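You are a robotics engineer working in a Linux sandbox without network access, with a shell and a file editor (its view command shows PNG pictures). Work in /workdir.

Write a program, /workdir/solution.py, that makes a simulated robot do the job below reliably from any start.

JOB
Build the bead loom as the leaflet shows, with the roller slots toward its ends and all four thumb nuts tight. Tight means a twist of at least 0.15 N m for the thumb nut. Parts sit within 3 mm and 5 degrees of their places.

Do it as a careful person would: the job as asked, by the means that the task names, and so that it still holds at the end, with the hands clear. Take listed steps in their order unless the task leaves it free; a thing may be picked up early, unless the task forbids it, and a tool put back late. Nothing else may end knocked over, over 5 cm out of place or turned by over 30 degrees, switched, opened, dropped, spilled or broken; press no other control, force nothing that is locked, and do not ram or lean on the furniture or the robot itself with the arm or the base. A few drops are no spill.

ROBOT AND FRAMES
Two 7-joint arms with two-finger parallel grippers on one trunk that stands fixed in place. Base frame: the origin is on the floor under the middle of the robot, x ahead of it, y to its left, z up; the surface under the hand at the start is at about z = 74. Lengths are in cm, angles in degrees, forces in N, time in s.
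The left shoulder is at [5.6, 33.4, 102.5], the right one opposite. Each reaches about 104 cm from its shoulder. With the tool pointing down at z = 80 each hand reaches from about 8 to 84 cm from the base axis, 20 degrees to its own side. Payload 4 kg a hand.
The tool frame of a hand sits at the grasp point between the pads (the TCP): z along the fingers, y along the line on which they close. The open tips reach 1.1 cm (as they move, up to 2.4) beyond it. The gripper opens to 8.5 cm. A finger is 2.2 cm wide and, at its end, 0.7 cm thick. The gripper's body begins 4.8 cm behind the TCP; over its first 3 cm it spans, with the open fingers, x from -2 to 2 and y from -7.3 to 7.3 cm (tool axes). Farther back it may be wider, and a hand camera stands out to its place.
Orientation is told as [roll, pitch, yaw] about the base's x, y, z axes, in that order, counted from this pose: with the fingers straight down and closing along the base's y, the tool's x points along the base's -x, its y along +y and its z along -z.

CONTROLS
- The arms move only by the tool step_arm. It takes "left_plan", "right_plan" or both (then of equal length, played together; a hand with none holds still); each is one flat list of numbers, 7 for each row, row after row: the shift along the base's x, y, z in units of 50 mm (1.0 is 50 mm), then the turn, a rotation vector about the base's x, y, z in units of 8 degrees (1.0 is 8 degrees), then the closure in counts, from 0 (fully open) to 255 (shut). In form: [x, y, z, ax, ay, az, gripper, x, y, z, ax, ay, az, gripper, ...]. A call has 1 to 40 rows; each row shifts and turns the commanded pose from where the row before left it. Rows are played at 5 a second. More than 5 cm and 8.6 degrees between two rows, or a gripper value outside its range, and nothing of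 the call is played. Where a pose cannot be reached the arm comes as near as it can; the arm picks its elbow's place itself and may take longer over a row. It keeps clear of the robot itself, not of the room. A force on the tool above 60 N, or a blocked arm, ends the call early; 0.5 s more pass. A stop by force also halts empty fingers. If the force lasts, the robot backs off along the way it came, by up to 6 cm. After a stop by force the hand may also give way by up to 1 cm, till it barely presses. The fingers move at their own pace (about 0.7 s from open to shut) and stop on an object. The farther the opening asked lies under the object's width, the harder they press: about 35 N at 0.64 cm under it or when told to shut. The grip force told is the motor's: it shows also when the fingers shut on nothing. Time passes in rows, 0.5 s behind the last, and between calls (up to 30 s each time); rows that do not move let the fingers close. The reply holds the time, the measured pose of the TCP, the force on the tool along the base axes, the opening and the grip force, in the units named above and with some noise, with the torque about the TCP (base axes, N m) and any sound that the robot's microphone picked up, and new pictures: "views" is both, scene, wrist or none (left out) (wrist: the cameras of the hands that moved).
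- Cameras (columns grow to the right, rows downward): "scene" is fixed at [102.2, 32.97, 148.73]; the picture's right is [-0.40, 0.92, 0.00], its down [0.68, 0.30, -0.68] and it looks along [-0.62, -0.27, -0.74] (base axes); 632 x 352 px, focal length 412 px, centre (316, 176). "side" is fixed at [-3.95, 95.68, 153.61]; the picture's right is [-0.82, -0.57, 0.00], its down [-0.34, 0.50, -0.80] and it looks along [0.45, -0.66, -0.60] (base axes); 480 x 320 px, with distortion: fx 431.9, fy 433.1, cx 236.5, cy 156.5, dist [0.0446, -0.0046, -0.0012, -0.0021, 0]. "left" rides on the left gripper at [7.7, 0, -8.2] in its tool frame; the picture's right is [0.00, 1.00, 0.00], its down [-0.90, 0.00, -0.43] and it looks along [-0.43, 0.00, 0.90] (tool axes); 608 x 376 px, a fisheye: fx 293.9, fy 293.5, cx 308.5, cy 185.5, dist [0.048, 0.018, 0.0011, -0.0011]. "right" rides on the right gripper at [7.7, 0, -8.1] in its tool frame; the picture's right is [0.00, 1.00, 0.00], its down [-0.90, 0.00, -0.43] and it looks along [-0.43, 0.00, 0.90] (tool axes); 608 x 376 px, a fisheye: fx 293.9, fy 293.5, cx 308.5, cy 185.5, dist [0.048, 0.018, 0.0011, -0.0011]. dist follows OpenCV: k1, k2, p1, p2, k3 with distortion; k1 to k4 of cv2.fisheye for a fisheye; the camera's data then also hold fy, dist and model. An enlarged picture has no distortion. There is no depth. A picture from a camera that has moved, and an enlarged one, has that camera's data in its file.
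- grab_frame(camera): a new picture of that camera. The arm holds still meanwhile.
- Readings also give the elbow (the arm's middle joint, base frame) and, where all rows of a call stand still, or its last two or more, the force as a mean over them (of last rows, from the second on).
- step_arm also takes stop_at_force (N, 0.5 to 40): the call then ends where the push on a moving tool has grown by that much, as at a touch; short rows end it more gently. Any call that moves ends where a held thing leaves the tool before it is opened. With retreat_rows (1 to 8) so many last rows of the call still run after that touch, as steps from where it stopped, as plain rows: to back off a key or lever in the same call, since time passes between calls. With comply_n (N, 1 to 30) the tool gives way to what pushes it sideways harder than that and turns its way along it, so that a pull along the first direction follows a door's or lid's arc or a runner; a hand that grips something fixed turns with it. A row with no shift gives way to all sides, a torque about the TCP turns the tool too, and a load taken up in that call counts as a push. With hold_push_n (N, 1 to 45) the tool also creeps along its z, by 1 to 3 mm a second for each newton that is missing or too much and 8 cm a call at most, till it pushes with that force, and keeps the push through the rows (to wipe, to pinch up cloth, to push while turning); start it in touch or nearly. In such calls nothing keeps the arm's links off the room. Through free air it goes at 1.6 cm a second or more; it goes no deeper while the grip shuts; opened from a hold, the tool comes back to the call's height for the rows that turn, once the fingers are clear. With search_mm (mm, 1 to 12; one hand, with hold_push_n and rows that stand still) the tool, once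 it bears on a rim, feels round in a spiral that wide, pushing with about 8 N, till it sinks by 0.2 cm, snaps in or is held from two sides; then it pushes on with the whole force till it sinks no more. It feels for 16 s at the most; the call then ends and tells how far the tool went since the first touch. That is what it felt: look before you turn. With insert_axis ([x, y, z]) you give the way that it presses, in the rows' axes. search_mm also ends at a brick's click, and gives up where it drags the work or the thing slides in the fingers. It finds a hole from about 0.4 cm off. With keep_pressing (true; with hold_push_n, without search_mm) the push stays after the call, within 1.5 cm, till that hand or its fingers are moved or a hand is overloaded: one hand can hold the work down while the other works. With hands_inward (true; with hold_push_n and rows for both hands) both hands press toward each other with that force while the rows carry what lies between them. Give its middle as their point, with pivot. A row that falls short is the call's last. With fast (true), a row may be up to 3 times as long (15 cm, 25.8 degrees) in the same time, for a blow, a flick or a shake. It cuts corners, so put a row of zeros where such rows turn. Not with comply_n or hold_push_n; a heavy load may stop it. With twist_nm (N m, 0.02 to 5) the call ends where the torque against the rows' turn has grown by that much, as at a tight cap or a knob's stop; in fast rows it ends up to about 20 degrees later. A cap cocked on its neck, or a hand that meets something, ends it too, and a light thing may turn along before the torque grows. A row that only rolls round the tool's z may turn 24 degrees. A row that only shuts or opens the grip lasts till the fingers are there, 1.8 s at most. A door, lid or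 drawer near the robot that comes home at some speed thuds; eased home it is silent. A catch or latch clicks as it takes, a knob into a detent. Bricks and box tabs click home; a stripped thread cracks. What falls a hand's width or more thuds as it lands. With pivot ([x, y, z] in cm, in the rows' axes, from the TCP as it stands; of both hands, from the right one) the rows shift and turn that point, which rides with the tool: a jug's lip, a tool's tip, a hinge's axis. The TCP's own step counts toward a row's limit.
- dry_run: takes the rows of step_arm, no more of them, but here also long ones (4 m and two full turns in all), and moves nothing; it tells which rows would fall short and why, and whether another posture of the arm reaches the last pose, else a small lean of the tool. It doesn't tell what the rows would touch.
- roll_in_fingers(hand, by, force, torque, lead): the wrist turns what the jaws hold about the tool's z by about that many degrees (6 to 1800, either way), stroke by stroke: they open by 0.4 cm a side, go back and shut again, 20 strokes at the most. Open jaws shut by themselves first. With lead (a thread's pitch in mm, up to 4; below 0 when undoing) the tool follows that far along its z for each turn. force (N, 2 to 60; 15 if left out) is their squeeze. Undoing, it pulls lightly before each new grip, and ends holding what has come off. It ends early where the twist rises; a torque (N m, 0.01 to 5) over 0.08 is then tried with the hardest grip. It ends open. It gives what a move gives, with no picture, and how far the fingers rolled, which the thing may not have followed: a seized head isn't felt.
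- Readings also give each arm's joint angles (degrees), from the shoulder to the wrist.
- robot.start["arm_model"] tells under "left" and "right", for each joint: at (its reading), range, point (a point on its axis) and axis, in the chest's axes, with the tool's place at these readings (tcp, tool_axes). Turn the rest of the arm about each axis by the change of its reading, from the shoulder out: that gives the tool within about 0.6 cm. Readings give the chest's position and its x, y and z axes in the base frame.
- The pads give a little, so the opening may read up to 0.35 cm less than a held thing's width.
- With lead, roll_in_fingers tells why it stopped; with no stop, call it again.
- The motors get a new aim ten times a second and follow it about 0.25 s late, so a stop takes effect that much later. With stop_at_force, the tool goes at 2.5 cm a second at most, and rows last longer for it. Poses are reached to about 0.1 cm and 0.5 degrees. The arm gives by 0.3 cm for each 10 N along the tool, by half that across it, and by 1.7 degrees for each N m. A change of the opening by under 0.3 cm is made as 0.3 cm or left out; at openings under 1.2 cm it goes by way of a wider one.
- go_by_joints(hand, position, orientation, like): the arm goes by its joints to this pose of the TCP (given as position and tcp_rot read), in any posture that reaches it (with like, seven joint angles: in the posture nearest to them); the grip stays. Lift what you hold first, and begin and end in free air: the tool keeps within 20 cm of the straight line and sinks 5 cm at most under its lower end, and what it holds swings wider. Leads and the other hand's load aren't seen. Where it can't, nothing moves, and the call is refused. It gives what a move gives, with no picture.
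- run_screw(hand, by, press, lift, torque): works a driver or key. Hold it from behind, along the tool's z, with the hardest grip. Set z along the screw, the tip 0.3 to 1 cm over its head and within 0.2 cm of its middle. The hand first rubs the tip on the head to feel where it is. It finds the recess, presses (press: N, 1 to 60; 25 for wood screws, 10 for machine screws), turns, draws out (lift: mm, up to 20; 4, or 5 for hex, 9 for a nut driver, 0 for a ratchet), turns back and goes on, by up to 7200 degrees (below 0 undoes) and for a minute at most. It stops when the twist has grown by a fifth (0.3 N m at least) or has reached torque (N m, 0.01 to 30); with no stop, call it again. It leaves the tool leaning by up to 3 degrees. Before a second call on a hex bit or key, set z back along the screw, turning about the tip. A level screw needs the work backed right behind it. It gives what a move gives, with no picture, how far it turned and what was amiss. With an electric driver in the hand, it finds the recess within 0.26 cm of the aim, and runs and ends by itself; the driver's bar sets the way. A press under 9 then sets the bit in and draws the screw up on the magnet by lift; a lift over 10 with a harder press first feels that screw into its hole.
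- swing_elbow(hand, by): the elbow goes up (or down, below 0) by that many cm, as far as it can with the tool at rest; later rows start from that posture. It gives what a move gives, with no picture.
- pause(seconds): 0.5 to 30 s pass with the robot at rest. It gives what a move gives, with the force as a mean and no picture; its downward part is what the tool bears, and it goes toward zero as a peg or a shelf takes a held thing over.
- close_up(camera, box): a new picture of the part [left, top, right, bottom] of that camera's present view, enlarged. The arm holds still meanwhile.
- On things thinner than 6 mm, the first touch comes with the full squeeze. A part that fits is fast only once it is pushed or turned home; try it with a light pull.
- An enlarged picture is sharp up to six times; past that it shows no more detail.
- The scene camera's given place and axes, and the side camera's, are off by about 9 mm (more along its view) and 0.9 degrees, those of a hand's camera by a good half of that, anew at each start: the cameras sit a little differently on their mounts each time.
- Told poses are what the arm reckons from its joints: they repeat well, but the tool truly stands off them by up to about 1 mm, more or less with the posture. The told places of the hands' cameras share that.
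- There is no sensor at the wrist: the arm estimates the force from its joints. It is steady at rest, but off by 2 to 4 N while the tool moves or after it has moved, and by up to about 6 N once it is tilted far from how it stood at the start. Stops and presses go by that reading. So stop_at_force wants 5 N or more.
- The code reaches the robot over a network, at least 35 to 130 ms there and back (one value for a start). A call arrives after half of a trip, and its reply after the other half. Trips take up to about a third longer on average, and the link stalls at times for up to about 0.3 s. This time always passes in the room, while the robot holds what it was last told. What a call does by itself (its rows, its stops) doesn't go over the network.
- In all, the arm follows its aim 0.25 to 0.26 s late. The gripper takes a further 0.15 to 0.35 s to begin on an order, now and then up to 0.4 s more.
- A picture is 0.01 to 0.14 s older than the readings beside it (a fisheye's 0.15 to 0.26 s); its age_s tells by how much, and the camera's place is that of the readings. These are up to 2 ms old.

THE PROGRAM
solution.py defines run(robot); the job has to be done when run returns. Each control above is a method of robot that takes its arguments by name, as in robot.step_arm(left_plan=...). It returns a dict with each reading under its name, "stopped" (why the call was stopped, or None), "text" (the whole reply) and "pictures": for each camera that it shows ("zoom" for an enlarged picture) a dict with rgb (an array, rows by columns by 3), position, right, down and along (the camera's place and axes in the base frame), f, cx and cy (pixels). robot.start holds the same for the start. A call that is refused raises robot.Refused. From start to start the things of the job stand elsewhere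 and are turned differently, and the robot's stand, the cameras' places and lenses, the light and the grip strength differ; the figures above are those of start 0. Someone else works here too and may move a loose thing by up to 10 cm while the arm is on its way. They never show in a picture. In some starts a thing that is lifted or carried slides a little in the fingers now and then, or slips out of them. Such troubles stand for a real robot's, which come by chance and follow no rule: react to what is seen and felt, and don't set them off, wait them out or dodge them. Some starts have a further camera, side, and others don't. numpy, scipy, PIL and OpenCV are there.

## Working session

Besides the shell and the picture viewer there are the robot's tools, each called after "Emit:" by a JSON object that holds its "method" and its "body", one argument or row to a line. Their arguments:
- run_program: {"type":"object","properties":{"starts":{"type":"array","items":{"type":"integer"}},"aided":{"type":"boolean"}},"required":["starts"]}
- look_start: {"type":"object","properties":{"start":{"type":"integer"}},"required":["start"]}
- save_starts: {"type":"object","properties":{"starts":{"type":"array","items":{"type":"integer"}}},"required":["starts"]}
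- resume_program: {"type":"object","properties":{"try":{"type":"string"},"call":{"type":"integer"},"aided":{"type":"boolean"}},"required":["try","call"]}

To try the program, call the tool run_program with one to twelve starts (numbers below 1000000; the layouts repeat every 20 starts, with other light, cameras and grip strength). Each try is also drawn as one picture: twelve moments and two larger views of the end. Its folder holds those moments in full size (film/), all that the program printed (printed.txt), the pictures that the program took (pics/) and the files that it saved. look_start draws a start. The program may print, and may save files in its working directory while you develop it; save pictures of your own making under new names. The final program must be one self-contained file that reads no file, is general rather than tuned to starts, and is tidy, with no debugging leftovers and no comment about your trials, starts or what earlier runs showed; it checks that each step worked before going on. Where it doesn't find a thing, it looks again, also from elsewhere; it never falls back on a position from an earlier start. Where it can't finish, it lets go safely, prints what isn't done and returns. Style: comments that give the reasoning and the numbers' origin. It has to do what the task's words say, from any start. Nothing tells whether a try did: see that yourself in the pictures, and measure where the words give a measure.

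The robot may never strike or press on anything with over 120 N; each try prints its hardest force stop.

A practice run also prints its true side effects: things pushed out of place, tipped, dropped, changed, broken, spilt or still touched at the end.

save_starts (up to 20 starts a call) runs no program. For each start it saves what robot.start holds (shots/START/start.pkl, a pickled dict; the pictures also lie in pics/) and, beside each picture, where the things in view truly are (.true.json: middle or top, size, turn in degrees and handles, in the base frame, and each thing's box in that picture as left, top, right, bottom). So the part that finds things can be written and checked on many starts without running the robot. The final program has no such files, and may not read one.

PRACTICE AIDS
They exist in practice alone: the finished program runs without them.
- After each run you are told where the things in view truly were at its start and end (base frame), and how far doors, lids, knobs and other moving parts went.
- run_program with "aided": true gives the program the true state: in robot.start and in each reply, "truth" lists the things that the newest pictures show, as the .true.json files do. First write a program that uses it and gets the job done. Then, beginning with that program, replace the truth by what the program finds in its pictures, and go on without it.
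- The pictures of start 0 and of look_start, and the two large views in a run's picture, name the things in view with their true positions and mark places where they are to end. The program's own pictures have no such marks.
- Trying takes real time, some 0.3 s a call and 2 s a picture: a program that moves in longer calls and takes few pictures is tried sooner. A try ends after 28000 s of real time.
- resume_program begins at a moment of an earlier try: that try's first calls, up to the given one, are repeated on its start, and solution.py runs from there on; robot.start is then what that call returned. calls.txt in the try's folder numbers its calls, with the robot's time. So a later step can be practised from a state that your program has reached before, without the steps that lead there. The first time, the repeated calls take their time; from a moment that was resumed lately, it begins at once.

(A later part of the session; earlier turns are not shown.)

```bash
cd /workdir; cat src/f_search.py
```

```text
# ---------------------------------------------------------------------------
# Finding things on the table
# ---------------------------------------------------------------------------

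NEAR, FAR, SIDE = 12.0, 100.0, 70.0    # the part of the room that is mapped: a little more than the hands reach


def lattice(step, z):
    x, y = np.meshgrid(np.arange(NEAR, FAR, step), np.arange(-SIDE, SIDE, step), indexing='ij')
    return np.dstack([x, y, np.full(x.shape, z)])


class Table:
    """The table's height and outline. The floor has the colour of wood, so parts are sought on the table alone."""
    DEPTH = 60.0    # its far edge doesn't show: another table of the same grey stands against it

    def __init__(self, views, z):
        self.z = z
        points = lattice(1.0, z)
        grey = other = 0
        for view in views:
            flat = points.reshape(-1, 3)
            seen, shown = view.sees(flat), view.shows('grey', flat)
            grey, other = grey + (seen & shown), other + (seen & ~shown)
        # Grey things off the table's plane fall on another place in each view, and are outvoted.
        bare = (grey > 2 * other).reshape(points.shape[:2]).astype(np.uint8)
        self.bare = cv2.morphologyEx(bare, cv2.MORPH_OPEN, np.ones((3, 3), np.uint8))
        # The table stands square to the robot: its near edge is the first row that is grey over half a metre.
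        rows = np.flatnonzero(self.bare.sum(1) > 50)
        if not len(rows):
            raise Trouble('the table is not in view')
        columns = np.flatnonzero(self.bare[rows[0]:rows[0] + 12].sum(0) >= 6)
        self.low = points[rows[0], columns[0], :2]
        self.high = points[rows[0], columns[-1], :2] + [self.DEPTH, 0]

    def holds(self, points, margin=0.0):
        return ((points[..., :2] >= self.low + margin) & (points[..., :2] <= self.high - margin)).all(-1)


class Relief:
    """The height of the things over each spot of the table, every thing grown by a margin.

    A hand that is clear of the relief can also come and go straight up.
    """
    CELL = 0.2

    def __init__(self, z, things, margin=0.0):
        self.heights = np.full((int((FAR - NEAR) / self.CELL), int(2 * SIDE / self.CELL)), z, np.float32)
        for thing in things:
            shape = thing.kind.bulk.moved(thing.pose) if margin else thing.shape
            i, j = np.transpose(self.cells(np.array([shape.corners.min(0) - margin, shape.corners.max(0) + margin])))
            rows, columns = np.mgrid[i[0]:j[0] + 1, i[1]:j[1] + 1]
            spots = np.dstack([rows, columns]) * self.CELL + [NEAR, -SIDE]
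            for planes in shape.solids:
                rise = np.where(np.abs(planes[:, 2]) < 1e-6, 1e-6, planes[:, 2])
                bounds = (planes[:, 3] + margin - spots @ planes[:, :2].T) / rise
                top, bottom = bounds[..., rise > 0].min(2), bounds[..., rise < 0].max(2)
                self.heights[rows, columns] = np.maximum(self.heights[rows, columns], np.where(top >= bottom, top, z))

    def cells(self, points):
        cells = np.rint((points[..., :2] - [NEAR, -SIDE]) / self.CELL).astype(int)
        return tuple(np.clip(cells[..., k], 0, self.heights.shape[k] - 1) for k in (0, 1))

    def under(self, points):
        return self.heights[self.cells(points)]

    def clearance(self, points):
        return float((points[..., 2] - self.under(points)).min())


def watching(views, thing, known):
    """The three nearest views that show a good part of the thing's place."""
    marks = apply(thing.pose, thing.kind.marks)
    return sorted((v for v in views if v.sees(marks, known).mean() > 0.3), key=lambda v: norm(v.eye - marks[0]))[:3]


def confirm(views, guess, known, reach):
    """The fit of a thing within reach of the guess, or None unless most of its outline and colour show there."""
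    views = watching(views, guess, known)
    if not views:
        return None
    spread = [1, 1, 0.5, 6, 6, 8] if guess.kind.holds else [1.5, 1.5, 0.4, 0.3, 0.3, 4]    # a part may lie tilted
    match = refine(views, guess.kind.shape, guess.pose, spread, reach, known, pose(guess.middle))
    marks = apply(match.pose, guess.kind.marks)
    colours = np.concatenate([v.shows(guess.kind.colour, marks)[v.sees(marks, known)] for v in views])
    return match if match.likely and len(colours) and colours.mean() > 0.45 else None


def spring_side(views, T, known):
    """A comb's bar fits as well upside down. Of the two poses this is the one that has the spring on the mottled face.

    The ratio of red to green strays by 0.1 over the coils and by 0.01 over the bare bar, in light as in shade.
    """
    def mottle(T):
        face = apply(T, [(x, y, COMB_TOP) for x, y in product(np.linspace(-2, 2, 41), np.linspace(-0.6, 0.6, 13))])
        score = 0
        for view in views:
            red, green, _ = view.sample(view.tones, view.project(face)).T
            facing = max(unit(view.eye - T[:3, 3]) @ T[:3, 2], 0)
            score += facing * view.sees(face, known).all() * (np.std(red / green) - 0.04)
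        return score
    return max((T, T @ shift(z=COMB_TOP) @ turn(180)), key=mottle)


def overlap(thing, other):
    """Whether one's marks lie inside the other, which two real things can't."""
    return any(b.shape.contains(apply(a.pose, a.kind.marks), 0.1).mean() > 0.3
               for a, b in ((thing, other), (other, thing)))


UPRIGHT, FALLEN, LEANING = range(3)    # the ways of lying, from the likeliest on


class Hunt:
    """A search for things of one kind among the known things, all over the table or within (point, radius)."""

    def __init__(self, views, kind, table, things, within=None):
        self.views, self.kind, self.things, self.known = views, kind, things, solids_of(things)
        self.step = 0.35 if kind.holds else 0.7
        bearers = things if kind.holds else []
        self.floor, self.props = Relief(table.z, bearers), Relief(table.z, bearers, 0.4)
        spots = lattice(self.step, table.z).reshape(-1, 3)
        spots = spots[table.holds(spots, -3)]
        if within is not None:
            spots = spots[np.linalg.norm(spots[:, :2] - within[0][:2], axis=1) < within[1]]
        # Each spot is left to the three cameras that were nearest to it.
        self.spots, self.leads = spots, []
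        self.watched = np.array([np.linalg.norm(spots - view.eye, axis=1) for view in views]).argsort(0).argsort(0) < 3

    def turns(self, way):
        """The poses in which the kind may lie, with its middle at the origin: a list of yaws for each attitude."""
        kind, apart = self.kind, min(15, np.degrees(1.5 * self.step / self.kind.radius))
        for rest, flips, yaws in kind.rests:
            centred = shift(*-apply(rest, kind.marks[0])) @ rest
            if way == LEANING:
                for tilt, sides in ((14, 6), (28, 10), (42, 12)):
                    for side in np.arange(sides) * 360 / sides:
                        tilted = turn(tilt) @ turn(z=side) @ centred
                        yield [turn(z=yaw) @ tilted for yaw in np.arange(0, 360, 1.5 * apart)]
            elif (flips > 0) == (way == FALLEN):
                yield [turn(z=yaw) @ centred for yaw in np.arange(*yaws, apart)]

    def tinted(self, height):
        """The spots that show the kind's colour at this height over the table or a bearer, and which views see them."""
        raised = self.floor.under(self.spots) - self.spots[:, 2]
        beside = np.array([(0, 0, 0), *oblong((-0.45, 0.45), (-0.45, 0.45), 0)])    # the middle itself may glint
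        middles, shown = self.spots + (height + raised[:, None]) * UP, np.zeros(len(raised), bool)
        for view, mine in zip(self.views, self.watched):
            for which, points in ((mine, middles), (mine & (raised > 0), self.spots + height * UP)):
                hit = view.shows(self.kind.colour, points[which, None] + beside).any(1)
                hit[hit] = view.sees(points[which][hit], self.known)
                shown[which] |= hit
        seen = [view.sees(middles[shown], self.known) for view in self.views]
        return self.spots[shown], self.watched[:, shown] & seen

    def settle(self, spots, lying, leaning):
        """Lets the thing down over each spot. Returns where its middle comes to rest, and whether it would stay."""
        probes = apply(lying, self.kind.probes)
        cells = self.floor.cells(spots[:, None] + probes)
        heights = (self.floor.heights[cells] - probes[:, 2]).max(1)
        stays = np.ones(len(heights), bool)
        if leaning:    # seen from any side, something has to bear it beyond its middle
            touching = heights[:, None] + probes[:, 2] < self.props.heights[cells] + 0.3
            stays = (touching.astype(np.float32) @ (probes[:, :2] @ circle(0, 0, 0, 1, 8)[:, :2].T > -0.3)).all(1)
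        return np.c_[spots[:, :2], heights], stays

    def hunches(self, lying, spots, seen, leaning):
        """The places at which the pictures best back the thing lying so, by colour and edges: rows of (score, pose)."""
        kind = self.kind
        seeds, stays = self.settle(spots, lying, leaning)
        scores = np.zeros(len(seeds))
        tiles = np.floor(seeds / max(8, kind.radius)) @ [10000, 100, 1]
        for view, mine in zip(self.views, seen):
            likely = np.flatnonzero(mine & stays)
            likely = likely[view.shows(kind.colour, seeds[likely, None] + apply(lying, kind.marks)).mean(1) >= 0.55]
            for tile in np.unique(tiles[likely]):    # the outline changes little over a tile
                group = likely[tiles[likely] == tile]
                anchor = seeds[group[len(group) // 2]]
                moves = np.tile(np.eye(4), (len(group), 1, 1))
                moves[:, :3, 3] = seeds[group] - anchor
                means, count = support(view, kind.shape, pose(anchor) @ lying, moves, self.step / 2, self.known)
                scores[group] += means * min(1.0, count / (12 * kind.radius)) ** 0.5    # a scrap fits anywhere
        scores /= seen.sum(0) + 0.3    # the mean over the views, with a slight leaning to more of them
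        best = [i for tile in np.unique(tiles[scores > 0]) for i in np.argsort(-scores * (tiles == tile))[:6]]
        return [(scores[i], pose(seeds[i]) @ lying) for i in best if scores[i] > 0]

    def fits(self, way, tries):
        """Fits from about so many of the best hunches, leaving out those that are like one tried before."""
        guesses = []
        for attitude, yaws in enumerate(self.turns(way)):
            spots, seen = self.tinted(-apply(yaws[0], self.kind.probes)[:, 2].min())
            guesses += [(score, attitude, T) for lying in yaws
                        for score, T in self.hunches(lying, spots, seen, way == LEANING)]
        tried = []
        for score, attitude, T in sorted(guesses, key=lambda guess: -guess[0]):
            guess = Thing(self.kind, T)
            alike = [t for a, t in tried
                     if a == attitude and norm(t.middle - guess.middle) < 0.6 * self.kind.radius + 0.5]
            if len(alike) < 3 and not any(norm(t.middle - guess.middle) < 3 * self.step and gap(t.pose, T)[1] < 20
                                          for t in alike):
                tried.append((attitude, guess))
                self.leads.append((score, guess.middle))
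                if len(tried) >= tries:
                    break
        return self.confirmed([guess.pose for _, guess in tried])

    def narrow(self):
        """Keeps just the spots round the two best leads so far: a part that leans looks much like one that lies."""
        reach, places = self.kind.radius / 2 + 1.5, []
        for _, point in sorted(self.leads, key=lambda lead: -lead[0]):
            if len(places) < 2 and all(norm(point[:2] - place) > reach for place in places):
                places.append(point[:2])
        near = (np.linalg.norm(self.spots[:, None, :2] - np.reshape(places, (-1, 2)), axis=2) < reach).any(1)
        self.spots, self.watched = self.spots[near], self.watched[:, near]

    def confirmed(self, poses):
        """The fits near these poses that are likely and that leave the known things their room."""
        fits = filter(None, (confirm(self.views, Thing(self.kind, T), self.known, 2 * self.step) for T in poses))
        return [fit for fit in fits if not any(overlap(Thing(self.kind, fit.pose), thing) for thing in self.things)]

    def best(self, fits, wanted):
        """Up to wanted things from these fits, the surest first."""
        found = []
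        for fit in sorted(fits, key=lambda fit: -fit.evidence):
            thing = Thing(self.kind, fit.pose)
            if len(found) < wanted and not any(overlap(thing, other) for other in found):
                found.append(thing)
        return found


class Bench:
    """What is known to be on the table: the base with its filled seats, and the other things."""

    def __init__(self, table):
        self.table, self.base, self.seats, self.others, self.in_hand = table, None, seats(), [], None
        self.stocked = False    # until the first stock is taken nothing has been touched, so nothing has fallen
        self.phantoms = []    # what was taken for a part until it was seen from nearby

    def things(self, but=()):
        built = [Thing(s.kind, self.base.pose @ s.pose) for s in self.seats if s.filled and s not in but]
        return [t for t in [self.base, *self.others] if t and t not in but] + built

    def loom(self, but=()):
        """What is built so far, in the base's frame. Only sure cheeks add edges: the other parts have too much play."""
        return sum(((s.kind.shape if s.kind is CHEEK and s.done else s.kind.shape.only_solids()).moved(s.pose)
                    for s in self.seats if s.filled and s not in but), BASE.shape)

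    def doubt(self, seat):
        """Something is amiss at this seat, so all that a falling part can knock out at its end is to be looked over.

        That is the roller, the cheeks until a comb pins them, and the comb until a nut does.
        """
        end = [s for s in self.seats if s.filled and s.pose[0, 3] * seat.pose[0, 3] > 0]
        built = [s.kind for s in end]
        loose = ROLLER, None if NUT in built else COMB if COMB in built else CHEEK
        for other in end:
            other.done &= other.kind not in loose

    def of_kind(self, kind):
        return [thing for thing in self.others if thing.kind is kind]

    def missing(self, kind):
        needed = sum(s.kind is kind and not s.filled for s in self.seats) if kind.holds else 1
        return max(needed - len(self.of_kind(kind)) - (self.in_hand is kind), 0)

    def open_seats(self, kind):
        """The empty seats of a kind, if it is that kind's turn."""
        empty = [seat for seat in self.seats if not seat.filled]
        return [seat for seat in empty if seat.kind is kind is empty[0].kind]

    def set_base(self, T):
        """The base lies flat on the table, whatever a fit says. Its ends are alike, so it keeps the nearer heading."""
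        yaw = bearing(T[:3, 0])
        if self.base and abs(wrap(yaw - bearing(self.base.pose[:3, 0]))) > 90:
            yaw += 180
        self.base = Thing(BASE, shift(*T[:2, 3], self.table.z) @ turn(z=yaw))

    def find_base(self, views):
        """Fits the loom where it was, or else seeks it all over the table.

        That is done in each view by itself, since cameras that aren't calibrated yet disagree by a centimetre or two.
        """
        known = solids_of(self.others)
        near = watching(views, self.base, known) if self.base else []
        match = near and refine(near, self.loom(), self.base.pose, [1, 1, 0.3, 0.3, 0.3, 3], 0.6, known)
        if match and match.likely:
            return self.set_base(match.pose)
        fits = [fit for view in views for fit in Hunt([view], BASE, self.table, []).fits(UPRIGHT, 10)]
        if not fits:
            raise Trouble('the base is not to be seen')
        self.set_base(max(fits, key=lambda fit: fit.evidence).pose)

    def find_in_rack(self, views):
        """The rack has four slots across it, 5.6 cm apart. Cheeks in it hide each other, so all count as blocking."""
        for rack in self.of_kind(RACK):
            slots = [Thing(CHEEK, rack.pose @ shift(x, 0, 1.75) @ turn(z=90)) for x in (-8.4, -2.8, 2.8, 8.4)]
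            empty = [slot for slot in slots if not any(overlap(slot, cheek) for cheek in self.of_kind(CHEEK))]
            for slot in empty:
                known = solids_of([t for t in self.things() if t.kind is not CHEEK]
                                  + [other for other in slots if other is not slot])
                fits = [confirm(views, Thing(CHEEK, slot.pose @ turn(z=yaw)), known, 0.5) for yaw in (0, 180)]
                if any(fits) and self.missing(CHEEK):
                    self.others.append(Thing(CHEEK, max(filter(None, fits), key=lambda m: m.share).pose))

    def seek(self, views, kind, wanted, within, guesses=()):
        """Up to wanted things of a kind that stand upright; if it is their turn, however they may have fallen."""
        hunt = Hunt(views, kind, self.table, self.things(), within)
        landings = [self.base.pose @ seat.landing for seat in self.open_seats(kind)] if self.stocked else []
        fits = hunt.confirmed([*guesses, *landings]) + hunt.fits(UPRIGHT, 6 * wanted + 4)
        if landings:
            fits += hunt.fits(FALLEN, 6 * wanted + 16)
            if len(hunt.best([fit for fit in fits if fit.share > SURE], wanted)) < wanted:
                hunt.narrow()
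                fits += hunt.fits(LEANING, 40)
        phantoms = [thing.middle for thing in self.phantoms if thing.kind is kind]
        fits = [fit for fit in fits if all(norm(Thing(kind, fit.pose).middle - p) > 1.5 for p in phantoms)]
        return hunt.best(fits, wanted)

    def inspect(self, views, part):
        """Finds how a part in doubt truly lies. One that has dropped right into a seat has filled it."""
        self.others.remove(part)
        found = self.seek(views, part.kind, 1, (part.middle, part.kind.radius / 2 + 1.5), [part.pose])
        if not found:
            self.phantoms.append(part)
            raise Trouble(f'what looked like a {part.kind.name} is none', part.middle)
        part = found[0]
        if part.kind is COMB:
            part.pose = spring_side(views, part.pose, solids_of(self.things()))
        for seat in self.open_seats(part.kind):
            beside, askew = seat.misfit(inverse(self.base.pose) @ part.pose)
            if beside < 0.2 and askew < 3:
                seat.filled, seat.done = True, part.kind is not NUT
                return
        self.others.append(part)

    def take_stock(self, views, within=None):
        """Checks that the things are where they were and seeks the missing ones, all over or within (point, radius)."""
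        def concerned(thing):
            return within is None or norm((thing.middle - within[0])[:2]) < within[1] and thing.kind is not LEAFLET
        if not self.base or concerned(self.base):
            self.find_base(views)
        gone = []
        for thing in list(filter(concerned, self.others)):
            known = solids_of(self.things(but=[thing]))
            match = confirm(views, thing, known, 0.6)
            if not match and watching(views, thing, known):
                self.others.remove(thing)
                gone.append(thing)
            elif match and norm(Thing(thing.kind, match.pose).middle - thing.middle) > 0.5:
                thing.pose, thing.in_doubt = match.pose, True
        for kind in (LEAFLET, RACK, REST):
            if self.missing(kind):    # one that isn't found again still has to be kept clear of
                self.others += self.seek(views, kind, 1, within) or [thing for thing in gone if thing.kind is kind]
        self.find_in_rack(views)
        # The kind whose turn it is comes last: once the others are known, they can't be taken for a fallen one.
        for kind in sorted((COMB, ROLLER, NUT, CHEEK), key=lambda kind: bool(self.open_seats(kind))):
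            if self.missing(kind):
                found = self.seek(views, kind, self.missing(kind), within)
                self.others += [Thing(kind, thing.pose, in_doubt=self.stocked) for thing in found]
        self.stocked = True
```

```bash
cd /workdir; cat src/g_plan.py
```

```text
# ---------------------------------------------------------------------------
# Choosing how to take a part and where to put it
# ---------------------------------------------------------------------------

TOUCH = 0.15       # cm that the hand keeps from everything: about what the things' places are good to
COMFORT = 0.6      # cm that it likes to keep
HOPELESS = 30      # no tool pose that costs this much is used; the greatest lean costs 6.5, and so does a failed try
MOST_LEAN = 58     # degrees; a quarter turn of a part takes 55 one way and 35 on the camera's side


class Grip:
    """The tool's pose in a part's frame, the point and width that the pads take, and the opening round it."""

    def __init__(self, T, point, width, opening, cost):
        self.pose, self.point, self.width, self.opening, self.cost = T, point, width, opening, cost

    def skin(self, part_pose):
        return apply(part_pose @ self.pose, skin(self.opening, self.width))

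    def raised(self, part_pose, lift):
        """The same grip higher up on a part at this pose, or None if the pads would then miss their point."""
        T = shift(*(lift * part_pose[2, :3])) @ self.pose
        x, _, z = apply(inverse(T), self.point)
        if abs(x) < 0.9 and z < tip_reach(self.width) - 0.02:
            return Grip(T, self.point, self.width, self.opening, self.cost + 2 * lift)
        return None


@lru_cache(None)
def grips_of(kind):
    """All grips of a kind: each hold from every side, in steps of 5 degrees about the line on which the pads close."""
    grips = {}
    for (point, axis, width, past, cost), twin, sign in product(kind.holds, kind.twins, (1, -1)):
        across = unit(np.cross(axis, UP if abs(axis[2]) < 0.5 else X))
        start = twin @ pose(point, np.column_stack([across, sign * axis, np.cross(across, sign * axis)]))
        for about, (spare, extra) in product(range(0, 360, 5), ((1.2, 0), (0.6, 3))):
            T = start @ turn(y=about) @ shift(z=past - tip_reach(width))
            grips[(*np.round(T[:3].ravel(), 2), spare)] = Grip(T, start[:3, 3], width, width + spare, cost + extra)
    return list(grips.values())


class Move:
    """One hand's way to take a part with a grip and leave it at a goal pose."""

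    def __init__(self, hand, part, grip, goal, cost):
        self.hand, self.part, self.grip, self.goal, self.cost = hand, part, grip, goal, cost


class Planner:
    """Plans for one part, with everything else where the bench has it."""

    def __init__(self, bench, part, hands, failures):
        self.bench, self.kind, self.hands, self.failures = bench, part.kind, hands, failures
        self.things = bench.things(but=[part])
        self.hard = Relief(bench.table.z + TOUCH, self.things, TOUCH)
        self.soft = Relief(bench.table.z, self.things, COMFORT)

    def effort(self, hand, tools):
        """What tool poses cost, counting the way down to them and the like poses that have failed before."""
        lean = lean_of(tools)
        cost = hand.strain(tools) + hand.strain(shift(z=10) @ tools) + (lean / 25) ** 2 + lean / 50
        for side, T, penalty in self.failures:
            near = np.linalg.norm(tools[:, :3, 3] - T[:3, 3], axis=1) < 1.5
            cost += penalty * (side == hand.side) * (near & (np.abs(tools[:, :3, :3] - T[:3, :3]).max((1, 2)) < 0.2))
        return np.where((lean < MOST_LEAN) & (cost < HOPELESS), cost, np.inf)

    def clear(self, grip, T):
        """The grip, raised as far as the things round a part at T need, and what their nearness costs."""
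        lift = -self.hard.clearance(grip.skin(T))
        grip = grip.raised(T, lift + 0.01) if lift > 0 else grip
        if not grip:
            return None, np.inf
        return grip, 2.0 * (self.soft.clearance(grip.skin(T)) < 0)

    def takes(self, part):
        """For each hand the grips with which it can take the part, with their costs."""
        grips = grips_of(self.kind)
        tools = part.pose @ np.array([grip.pose for grip in grips])
        efforts = {hand: self.effort(hand, tools) for hand in self.hands}
        takes = {hand: [] for hand in self.hands}
        for i in np.flatnonzero(np.isfinite(np.min(list(efforts.values()), axis=0))):
            grip, crowding = self.clear(grips[i], part.pose)
            if grip and not self.kind.shape.contains(grip.skin(np.eye(4)), TOUCH).any():
                for hand in self.hands:
                    takes[hand].append((grip, efforts[hand][i] + crowding))
        return {hand: found for hand, found in takes.items() if found}

    def move(self, part, takes, goal, to_screw=False):
        """The cheapest move of the part to the goal, or None.

        A nut that is to be screwed on has to be held from straight above, with the wrist wound back.
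        """
        options = []
        for (hand, found), twin in product(takes.items(), self.kind.twins):
            tools = goal @ twin @ np.array([grip.pose for grip, _ in found])
            costs = self.effort(hand, tools) + [grip.cost + cost for grip, cost in found]
            if to_screw:
                costs += np.where(lean_of(tools) < 3, np.abs(hand.winding(tools) - wound_back(hand)) / 30, np.inf)
            options += [(costs[i], hand, *found[i], goal @ twin) for i in np.flatnonzero(np.isfinite(costs))]
        best = None
        for cost, hand, grip, _, T in sorted(options, key=lambda option: option[0]):
            if best and cost >= best.cost:
                break
            final, crowding = self.clear(grip, T)
            if final and self.hard.clearance(final.skin(part.pose)) >= 0:
                cost += crowding + final.cost - grip.cost
                if not best or cost < best.cost:
                    best = Move(hand, part, final, T, cost)
        return best

    def free_spots(self):
        """Bare places of the table with room all round, those in front of the robot first."""
        table = self.bench.table
        spots = lattice(1.0, table.z)
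        free = (table.bare > 0) & table.holds(spots, 2) & (self.soft.under(spots) <= table.z + 0.01)
        room = cv2.distanceTransform(free.astype(np.uint8), cv2.DIST_L2, 5)
        worth = np.minimum(room, 8) - 0.2 * np.linalg.norm(spots[..., :2] - [48, 0], axis=2)
        worth[room < self.kind.radius / 2 + 1.5] = -np.inf
        for _ in range(12):
            spot = spots.reshape(-1, 3)[worth.argmax()]
            if np.isfinite(worth.max()):
                yield spot
            worth[np.linalg.norm(spots - spot, axis=2) < 6] = -np.inf

    def drag(self, part):
        """For a part that no grip gets on with: a way to draw it to where it has more room, with shut tips on its top.

        Returns the hand (None if there is no way), its pose at the touch, and the shift.
        """
        table, probes, hand_skin = self.bench.table, apply(part.pose, self.kind.probes), skin(0, 0)
        floor, top = Relief(table.z, self.things), Relief(table.z, [part])
        level = np.abs(floor.heights - probes[:, 2].min()) < 0.4
        room = cv2.distanceTransform(level.astype(np.uint8), cv2.DIST_L2, 5) * floor.CELL
        touches = [tool(part.middle, yaw) for yaw in range(0, 360, 30)]
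        touches = np.array([shift(z=-top.clearance(apply(T, hand_skin))) @ T for T in touches])
        options = []
        for way_out, length in product(circle(0, 0, 0, 1, 16), (3, 5, 8)):
            steps = np.arange(0.5, length + 0.1, 0.5)[:, None, None] * way_out
            if floor.clearance(probes + steps) < -0.4 or not table.holds(probes + steps[-1], 2).all():
                continue
            gain = min(room[floor.cells(probes + steps[-1])].min(), 3) - 0.1 * length
            for hand in self.hands:
                efforts = self.effort(hand, touches) + self.effort(hand, pose(length * way_out) @ touches)
                options += [(e / 10 - gain, hand, T, steps) for e, T in zip(efforts, touches) if np.isfinite(e)]
        for _, hand, T, steps in sorted(options, key=lambda option: option[0]):
            if self.hard.clearance(apply(T, hand_skin) + steps) > 0:
                return hand, T, steps[-1, 0]
        return None, None, None

    def set_downs(self, part, takes, spot, most_flips):
        """The moves that leave the part on this spot, at most so many flips from the way it is built in."""
        moves = []
        for rest, flips, yaws in self.kind.rests:
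            for yaw in range(*yaws, 30) if flips <= most_flips else ():
                goal = pose(spot) @ turn(z=yaw) @ shift(*-apply(rest, self.kind.marks[0])[:2]) @ rest
                if self.soft.under(apply(goal, self.kind.shape.corners)).max() <= spot[2] + 0.01:
                    moves.append(self.move(part, takes, goal))
        return sorted(filter(None, moves), key=lambda move: move.cost)

    def stopover(self, part, takes, goal):
        """A move that sets the part down where a new grip gets it to the goal, or a flip nearer to that.

        If it can't be flipped from where it lies, it is first carried as it is to a place with more room.
        """
        flips = self.kind.flips(part.pose)
        for most_flips, spot in product(sorted({max(flips - 1, 0), flips}), list(self.free_spots())):
            options = []
            for move in self.set_downs(part, takes, spot, most_flips)[:5]:
                there = Thing(self.kind, move.goal)
                ways, left = self.takes(there), self.kind.flips(there.pose)
                direct = self.move(there, ways, goal, self.kind is NUT)
                onward = [direct] if direct else self.set_downs(there, ways, spot, left - 1)
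                options += [(move.cost + onward[0].cost + 10 * (not direct), move)] if onward else []
            if options:
                return min(options, key=lambda option: option[0])[1]
        return None


STROKE = 240    # degrees that a nut is turned in one grip: eight flats, and 60 clear of the wrist's stop at both ends


def wound_back(hand):
    """The winding at which a clockwise stroke begins."""
    return 180 + hand.sign * STROKE / 2
```

```bash
cd /workdir; sed -n 1,280p src/h_job.py
```

```text
# ---------------------------------------------------------------------------
# The job
# ---------------------------------------------------------------------------

TABLE_HEIGHT = 74.0    # about, until it is measured
HIGH = 11.5            # long ways keep this far over the table: above the finished loom, wherever it was pushed to
GUARD = 10             # N that end a move down among things; the force reading strays by up to 6
TWIST = 0.2            # N m: more than the 0.15 asked, and less than what the weakest grip can pass on
NUT_OPENING = 3.8      # the fingers turn freely round a nut's corners (2.7 cm) and still clear the roller
PATIENCE = 40          # steps without a further seat done, before it gives up


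class Job:
    def __init__(self, robot):
        self.hands = [Hand(robot, 'left'), Hand(robot, 'right')]
        self.bench = Bench(None)
        self.setbacks = Trouble, robot.Refused, ValueError    # the last is a fit that breaks down on a bad picture
        self.failures = []    # (side, tool pose, penalty) of the grips that came to nothing
        self.surveys = self.rounds = 0
        self.searched = False    # whether the whole table was searched since a part was last taken

    # -- getting about --

    def travel(self, hand, target, opening=None):
        """Goes up until nothing is in the way, across, and down to the target. An empty hand opens on the way."""
        opening = None if hand.load else opening
        relief = Relief(self.bench.table.z + HIGH, self.bench.things(), 1.5)
        closure = hand.closure
        if opening:
            hand.open_to(opening)
        body, hand.closure = hand.body(), closure
        level = max(T[2, 3] - relief.clearance(apply(T, body))
                    for T in [hand.aim, *way(hand.aim, target, hand.spin(hand.aim, target), 1.5)])
        if level > hand.aim[2, 3] + 0.2:
            hand.go(shift(z=level - hand.aim[2, 3]) @ hand.aim)
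        if opening:
            hand.open_to(opening)
        over = shift(z=max(level - target[2, 3], 0)) @ target
        hand.follow(way(hand.aim, over, hand.spin(hand.aim, over), 3.0 if hand.load else 4.0))
        if level > target[2, 3]:
            hand.go(target, 1.0, stop_at_force=GUARD)

    def park(self, hand):
        """Up and out to the hand's own side, where it is clear of the work and of the other arm."""
        spot = tool((42, 45 * hand.sign, self.bench.table.z + 29), 45 * hand.sign)
        if gap(hand.pose, spot)[0] > 2:
            self.travel(hand, spot)
        hand.untangle()

    def use(self, hand):
        for other in self.hands:
            if other is not hand or hand.tangled and not hand.load:
                self.park(other)
        return hand

    def hand_for(self, point):
        """The hand that is busy with a part, or else the one on that side."""
        return self.use(max(self.hands, key=lambda hand: (hand.load is not None, hand.sign * point[1])))

    def vantage(self, hand, point, distance, heading, pitch=20):
        """A pose that shows the point, drawn toward the middle of the arm's range as far as need be.

        At heading 0 the camera is on the shoulder's side of the tool; a pitch of 25 looks straight down.
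        """
        outward = bearing(point - hand.shoulder)
        T = hand.aimed_at(point, distance, outward + hand.sign * heading, pitch)
        pull = (apply(turn(z=outward), (40, 0, 0)) - hand.wrist(T)) * [1, 1, 0]
        relief = Relief(self.bench.table.z + HIGH, self.bench.things(), 1.5)
        poses = [pose(share * pull) @ T for share in np.linspace(0, 1, 21)]
        poses = [shift(z=max(-relief.clearance(apply(T, hand.body())), 0)) @ T for T in poses]
        return next((T for T in poses if hand.strain(T) < 1.5), poses[-1])

    # -- getting to know the table --

    def find_table(self):
        """Looks down and ahead with each hand, from well above all that stands on a table. Returns the views."""
        views, height = [], TABLE_HEIGHT + 34
        for hand in reversed(self.hands):
            hand.go(shift(z=height - hand.aim[2, 3]) @ hand.aim)
            for pitch in (15, -10):
                lookout = tool((44, 22 * hand.sign, height), 10 * hand.sign, pitch)
                hand.follow(way(hand.aim, lookout, hand.spin(hand.aim, lookout), 4.0))
                views.append(hand.look())
            hand.untangle()
        self.bench.table = Table(views, TABLE_HEIGHT)
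        return views

    def survey(self):
        """Views of the whole table. Each survey looks from other sides than the one before."""
        table, views = self.bench.table, []
        middle, swerve = (table.low[1] + table.high[1]) / 2, 50 * (self.surveys % 3)
        self.surveys += 1
        for hand in reversed(self.hands):
            self.use(hand)
            # The far half is seen with the camera ahead of the fingers, which would hide it otherwise.
            for deep, aside, heading in ((14, 38, 25), (14, 13, 25), (32, 12, 170), (32, 35, 170)):
                point = np.array([table.low[0] + deep, middle + hand.sign * aside, table.z])
                self.travel(hand, self.vantage(hand, point, 38, heading + swerve), FULLY_OPEN)
                views.append(hand.look())
        return views

    def calibrate(self, hand):
        """Finds how the camera truly sits on the hand, from four looks at the base and at the hand's own pads."""
        bench, stands, views, outlines = self.bench, [], [], []
        self.use(hand)
        for heading, pitch, distance in ((20, 0, 26), (90, 22, 24), (170, 10, 26), (260, -15, 28)):
            self.travel(hand, self.vantage(hand, bench.base.middle - 3 * X, distance, heading, pitch), FULLY_OPEN)
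            height, width = hand.lens['rgb'].shape[:2]
            views.append(hand.enlarge(((width - height) / 2, 0), ((width + height) / 2, height)))
            stands.append(hand.pose)
            match = locate(views[-1:], BASE.shape, bench.base.pose, [1.5, 1.5, 1.2, 0, 0, 2], [1, 1, 1, 1, 1, 3])
            if match.share < 0.5:
                raise Trouble('the base is not where it was seen')
            outlines += match.outlines

        # The unknowns: the camera on its mount, the base on the table, and the arm's small error at each stand.
        camera, base = hand.camera, bench.base.pose
        spread = np.array([0.6] * 6 + [1, 1, 1, 2] + [0.04, 0.04, 0.04, 0.08, 0.08, 0.08] * len(views))

        def mount(x):
            return camera @ nudge(x[:6])

        def placed(x, k):
            return stands[k] @ nudge(x[10 + 6 * k:16 + 6 * k]) @ mount(x), base @ nudge([*x[6:9], 0, 0, x[9]])

        def misfit(x):
            offs = [o.view.image_of(apply(np.linalg.solve(*placed(x, k)), o.points[::10])) - o.pixels[::10]
                    for k, o in enumerate(outlines)]
            return np.r_[np.concatenate(offs).ravel() / 3, x / spread]

        x = least_squares(misfit, np.zeros(len(spread)), x_scale=spread).x
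        on_base = [(view, BASE.shape, (), partial(placed, k=k)) for k, view in enumerate(views)]
        on_pads = [(View(v.picture, camera), pads(hand.width), (), lambda x: (mount(x), np.eye(4))) for v in views]
        for terms, reach in ((on_base, 0.4), (on_base + on_pads, 0.2)):
            camera, base = mount(x), placed(x, 0)[1]
            x, share, _ = adjust(terms, spread, reach)
        if share < LIKELY:
            raise Trouble(f'the looks of the {hand.side} hand at the base disagree')
        hand.camera, base = rigid(mount(x)), placed(x, 0)[1]
        bench.table.z = base[2, 3]
        bench.set_base(base)

    def get_to_know(self):
        bench = self.bench
        views = self.survey() if bench.table else self.find_table()    # a second try looks from elsewhere
        bench.find_base(views)
        for hand in self.hands:
            self.calibrate(hand)
        bench.take_stock(self.survey())

    def views_round(self, point, radius, distance):
        """Enlarged pictures of all within a radius of a point, from three sides that differ from time to time."""
        hand, views = self.hand_for(point), []
        self.rounds += 1
        for heading in np.array([20, 115, 210]) + 25 * (self.rounds % 4):
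            self.travel(hand, self.vantage(hand, point, distance, heading, 12), FULLY_OPEN)
            views.append(hand.look_closely(circle(*point, radius), 1))
            views[-1].blockers += hand.load.shape.moved(hand.pose).solids if hand.load else []
        return views

    def look_round(self, point):
        """Takes stock near a point. 18 cm covers a part that was moved, or that fell and rolled."""
        point = np.r_[point[:2], self.bench.table.z]
        self.bench.take_stock(self.views_round(point, 18, 34), (point, 18))

    # -- close looks --

    def see_part(self, hand, part, slack):
        """Corrects a loose part's pose, which is known to about slack cm."""
        kind, known = part.kind, solids_of(self.bench.things(but=[part]))
        view = hand.look_closely(part.shape.corners, slack + 1)
        swing = min(np.degrees(slack / kind.radius), 15)
        match = locate([view], kind.shape, part.pose, [slack, slack, 0, 0, 0, swing], [0.5, 0.5, 0.3, 2, 2, 5],
                       known, pose(part.middle))
        if not match.likely:
            raise Trouble(f'a {kind.name} is not where it was seen', part.middle)
        part.pose = match.pose

    def see_load(self, hand, view):
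        """Corrects the pose of the part in the fingers, and looks farther afield as long as the fit is not sure.

        The part may have slid down along the pads, which are 3.75 cm long, and it may have swung between them.
        """
        load, pinch, spread = hand.load, hand.pose @ shift(z=1.5), [0.3, 0.05, 0.3, 0.5, 3, 0.5]
        held = hand.pose @ load.pose
        fits = [locate([view], load.kind.shape, held, [0.5, 0, 0.5, 0, 6, 0], spread, frame=pinch)]
        for swings in ((-10, 0, 10), range(-90, 91, 10)):
            if max(fit.share for fit in fits) < SURE:
                guesses = [pinch @ nudge([x, 0, z, 0, swing, 0]) @ inverse(pinch) @ held
                           for x, z, swing in product(np.arange(-1.5, 1.6, 0.5), np.arange(-1, 3.6, 0.5), swings)]
                fits += [refine([view], load.kind.shape, T, spread, 0.3, frame=pinch) for T in guesses]
        match = max(fits, key=lambda fit: fit.evidence)
        if not match.likely:
            raise Trouble(f'the {load.kind.name} in the fingers is not to be made out')
        load.pose = inverse(hand.pose) @ match.pose

    def see_loom(self, view, seat, part):
        """The base's pose as this picture has it near the seat, with the seat's part in the way.

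        What is read off one picture shares that picture's errors, so they drop out between part and seat.
        """
        bench = self.bench
        match = locate([view], bench.loom(but=[seat]), bench.base.pose, [0.5, 0.5, 0, 0, 0, 2],
                       [0.3, 0.3, 0.1, 0.1, 0.1, 1], solids_of([part, *bench.others]),
                       pose((bench.base.pose @ seat.pose)[:3, 3]))
        if match.share_within(0.1) < 0.72:    # the cheeks have that much play; without one, 0.6 at most is left
            bench.doubt(seat)
            raise Trouble('the loom is not where it was seen', bench.base.middle)
        bench.set_base(match.pose)
        return match.pose

    def round_seat(self, seat):
        """Points that frame a seat's part and the end of the base that it belongs to."""
        end = np.sign(seat.pose[0, 3])
        return apply(self.bench.base.pose, [*oblong((7 * end, 15 * end), (-6.2, 6.2), BASE_TOP),
                                            *apply(seat.pose, seat.kind.shape.corners)])

    def see_seated(self, hand, seat):
        """A filled seat's pose, and its part's pose in it. A part that doesn't sit there counts as loose again."""
        bench, kind = self.bench, seat.kind
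        view = hand.look_closely(self.round_seat(seat), 0.5)
        loom = self.see_loom(view, seat, Thing(kind, bench.base.pose @ seat.pose))
        goal, known = loom @ seat.pose, solids_of(bench.others) + bench.loom(but=[seat]).moved(loom).solids
        up = FIRST_THREAD / 2 if kind is NUT else 0    # a nut may be anywhere on its thread, and turned any way
        match = locate([view], kind.shape, shift(z=up) @ goal, [0.2, 0.2, 0.2 + up, 0, 0, 15 if up else 0],
                       [0.2, 0.2, 0.3, 2, 2, 10], known)
        # The job allows 3 mm and 5 degrees; a look is good to about 0.5 mm and 1 degree.
        beside, askew = seat.misfit(inverse(loom) @ match.pose)
        if not match.likely or beside > 0.24 or askew > 4:
            seat.filled = False
            bench.doubt(seat)
            raise Trouble(f'a {kind.name} does not sit in its place', goal[:3, 3])
        return goal, inverse(goal) @ match.pose

    # -- handling parts --

    def take(self, move, planner):
        """Takes a part, after a look from nearby and another with the fingers already round it."""
        hand, part, grip = move.hand, move.part, move.grip
        self.failures.append((hand.side, part.pose @ grip.pose, 6.5))    # until it has worked
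        part.in_doubt = True
        stand = part.pose @ grip.pose @ shift(z=-7)
        deficit = -planner.soft.clearance(apply(stand, skin(grip.opening, grip.width)))
        self.travel(hand, shift(z=max(deficit, 0)) @ stand, grip.opening)
        self.see_part(hand, part, 0.8)
        grip, _ = planner.clear(grip, part.pose)
        if not grip:
            raise Trouble(f'a {part.kind.name} lies too near to something for the grip that was meant')
        hand.go(shift(z=7) @ part.pose @ grip.pose)
        hand.go(part.pose @ grip.pose, 1.0, stop_at_force=GUARD)
        self.see_part(hand, part, 0.4)
        hand.go(part.pose @ grip.pose, 0.5, stop_at_force=GUARD)
        hand.grip(0)
        if abs(hand.width - grip.width) > 0.35:
            hand.let_go(grip.opening)
            raise Trouble(f'the fingers did not close on a {part.kind.name} as they should', part.middle)
        self.failures.pop()
        self.bench.others.remove(part)
        self.bench.in_hand = part.kind
        hand.load, hand.load_width = Thing(part.kind, inverse(grip.pose)), hand.width
        hand.go(shift(z=2.5) @ hand.aim, 1.0)

    def release(self, hand, opening):
        self.bench.in_hand = None
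        hand.let_go(opening)
        hand.go(shift(z=6) @ hand.aim, 1.5)

    def tool_for(self, hand, goal):
        """The tool pose that has the load at the goal, if the arm can take it and it is clear."""
        T = goal @ inverse(hand.load.pose)
        relief = Relief(self.bench.table.z, self.bench.things())
        if not np.isfinite(hand.strain(T)) or relief.clearance(apply(T, skin(*[round(hand.width, 1)] * 2))) < -0.1:
            raise Trouble(f'the {hand.load.kind.name} has shifted too far in the fingers')
        return T

    def set_down(self, move):
        """Leaves the load on the table, let down until it touches. How it then lies has to be seen."""
        hand, kind = move.hand, move.hand.load.kind
```

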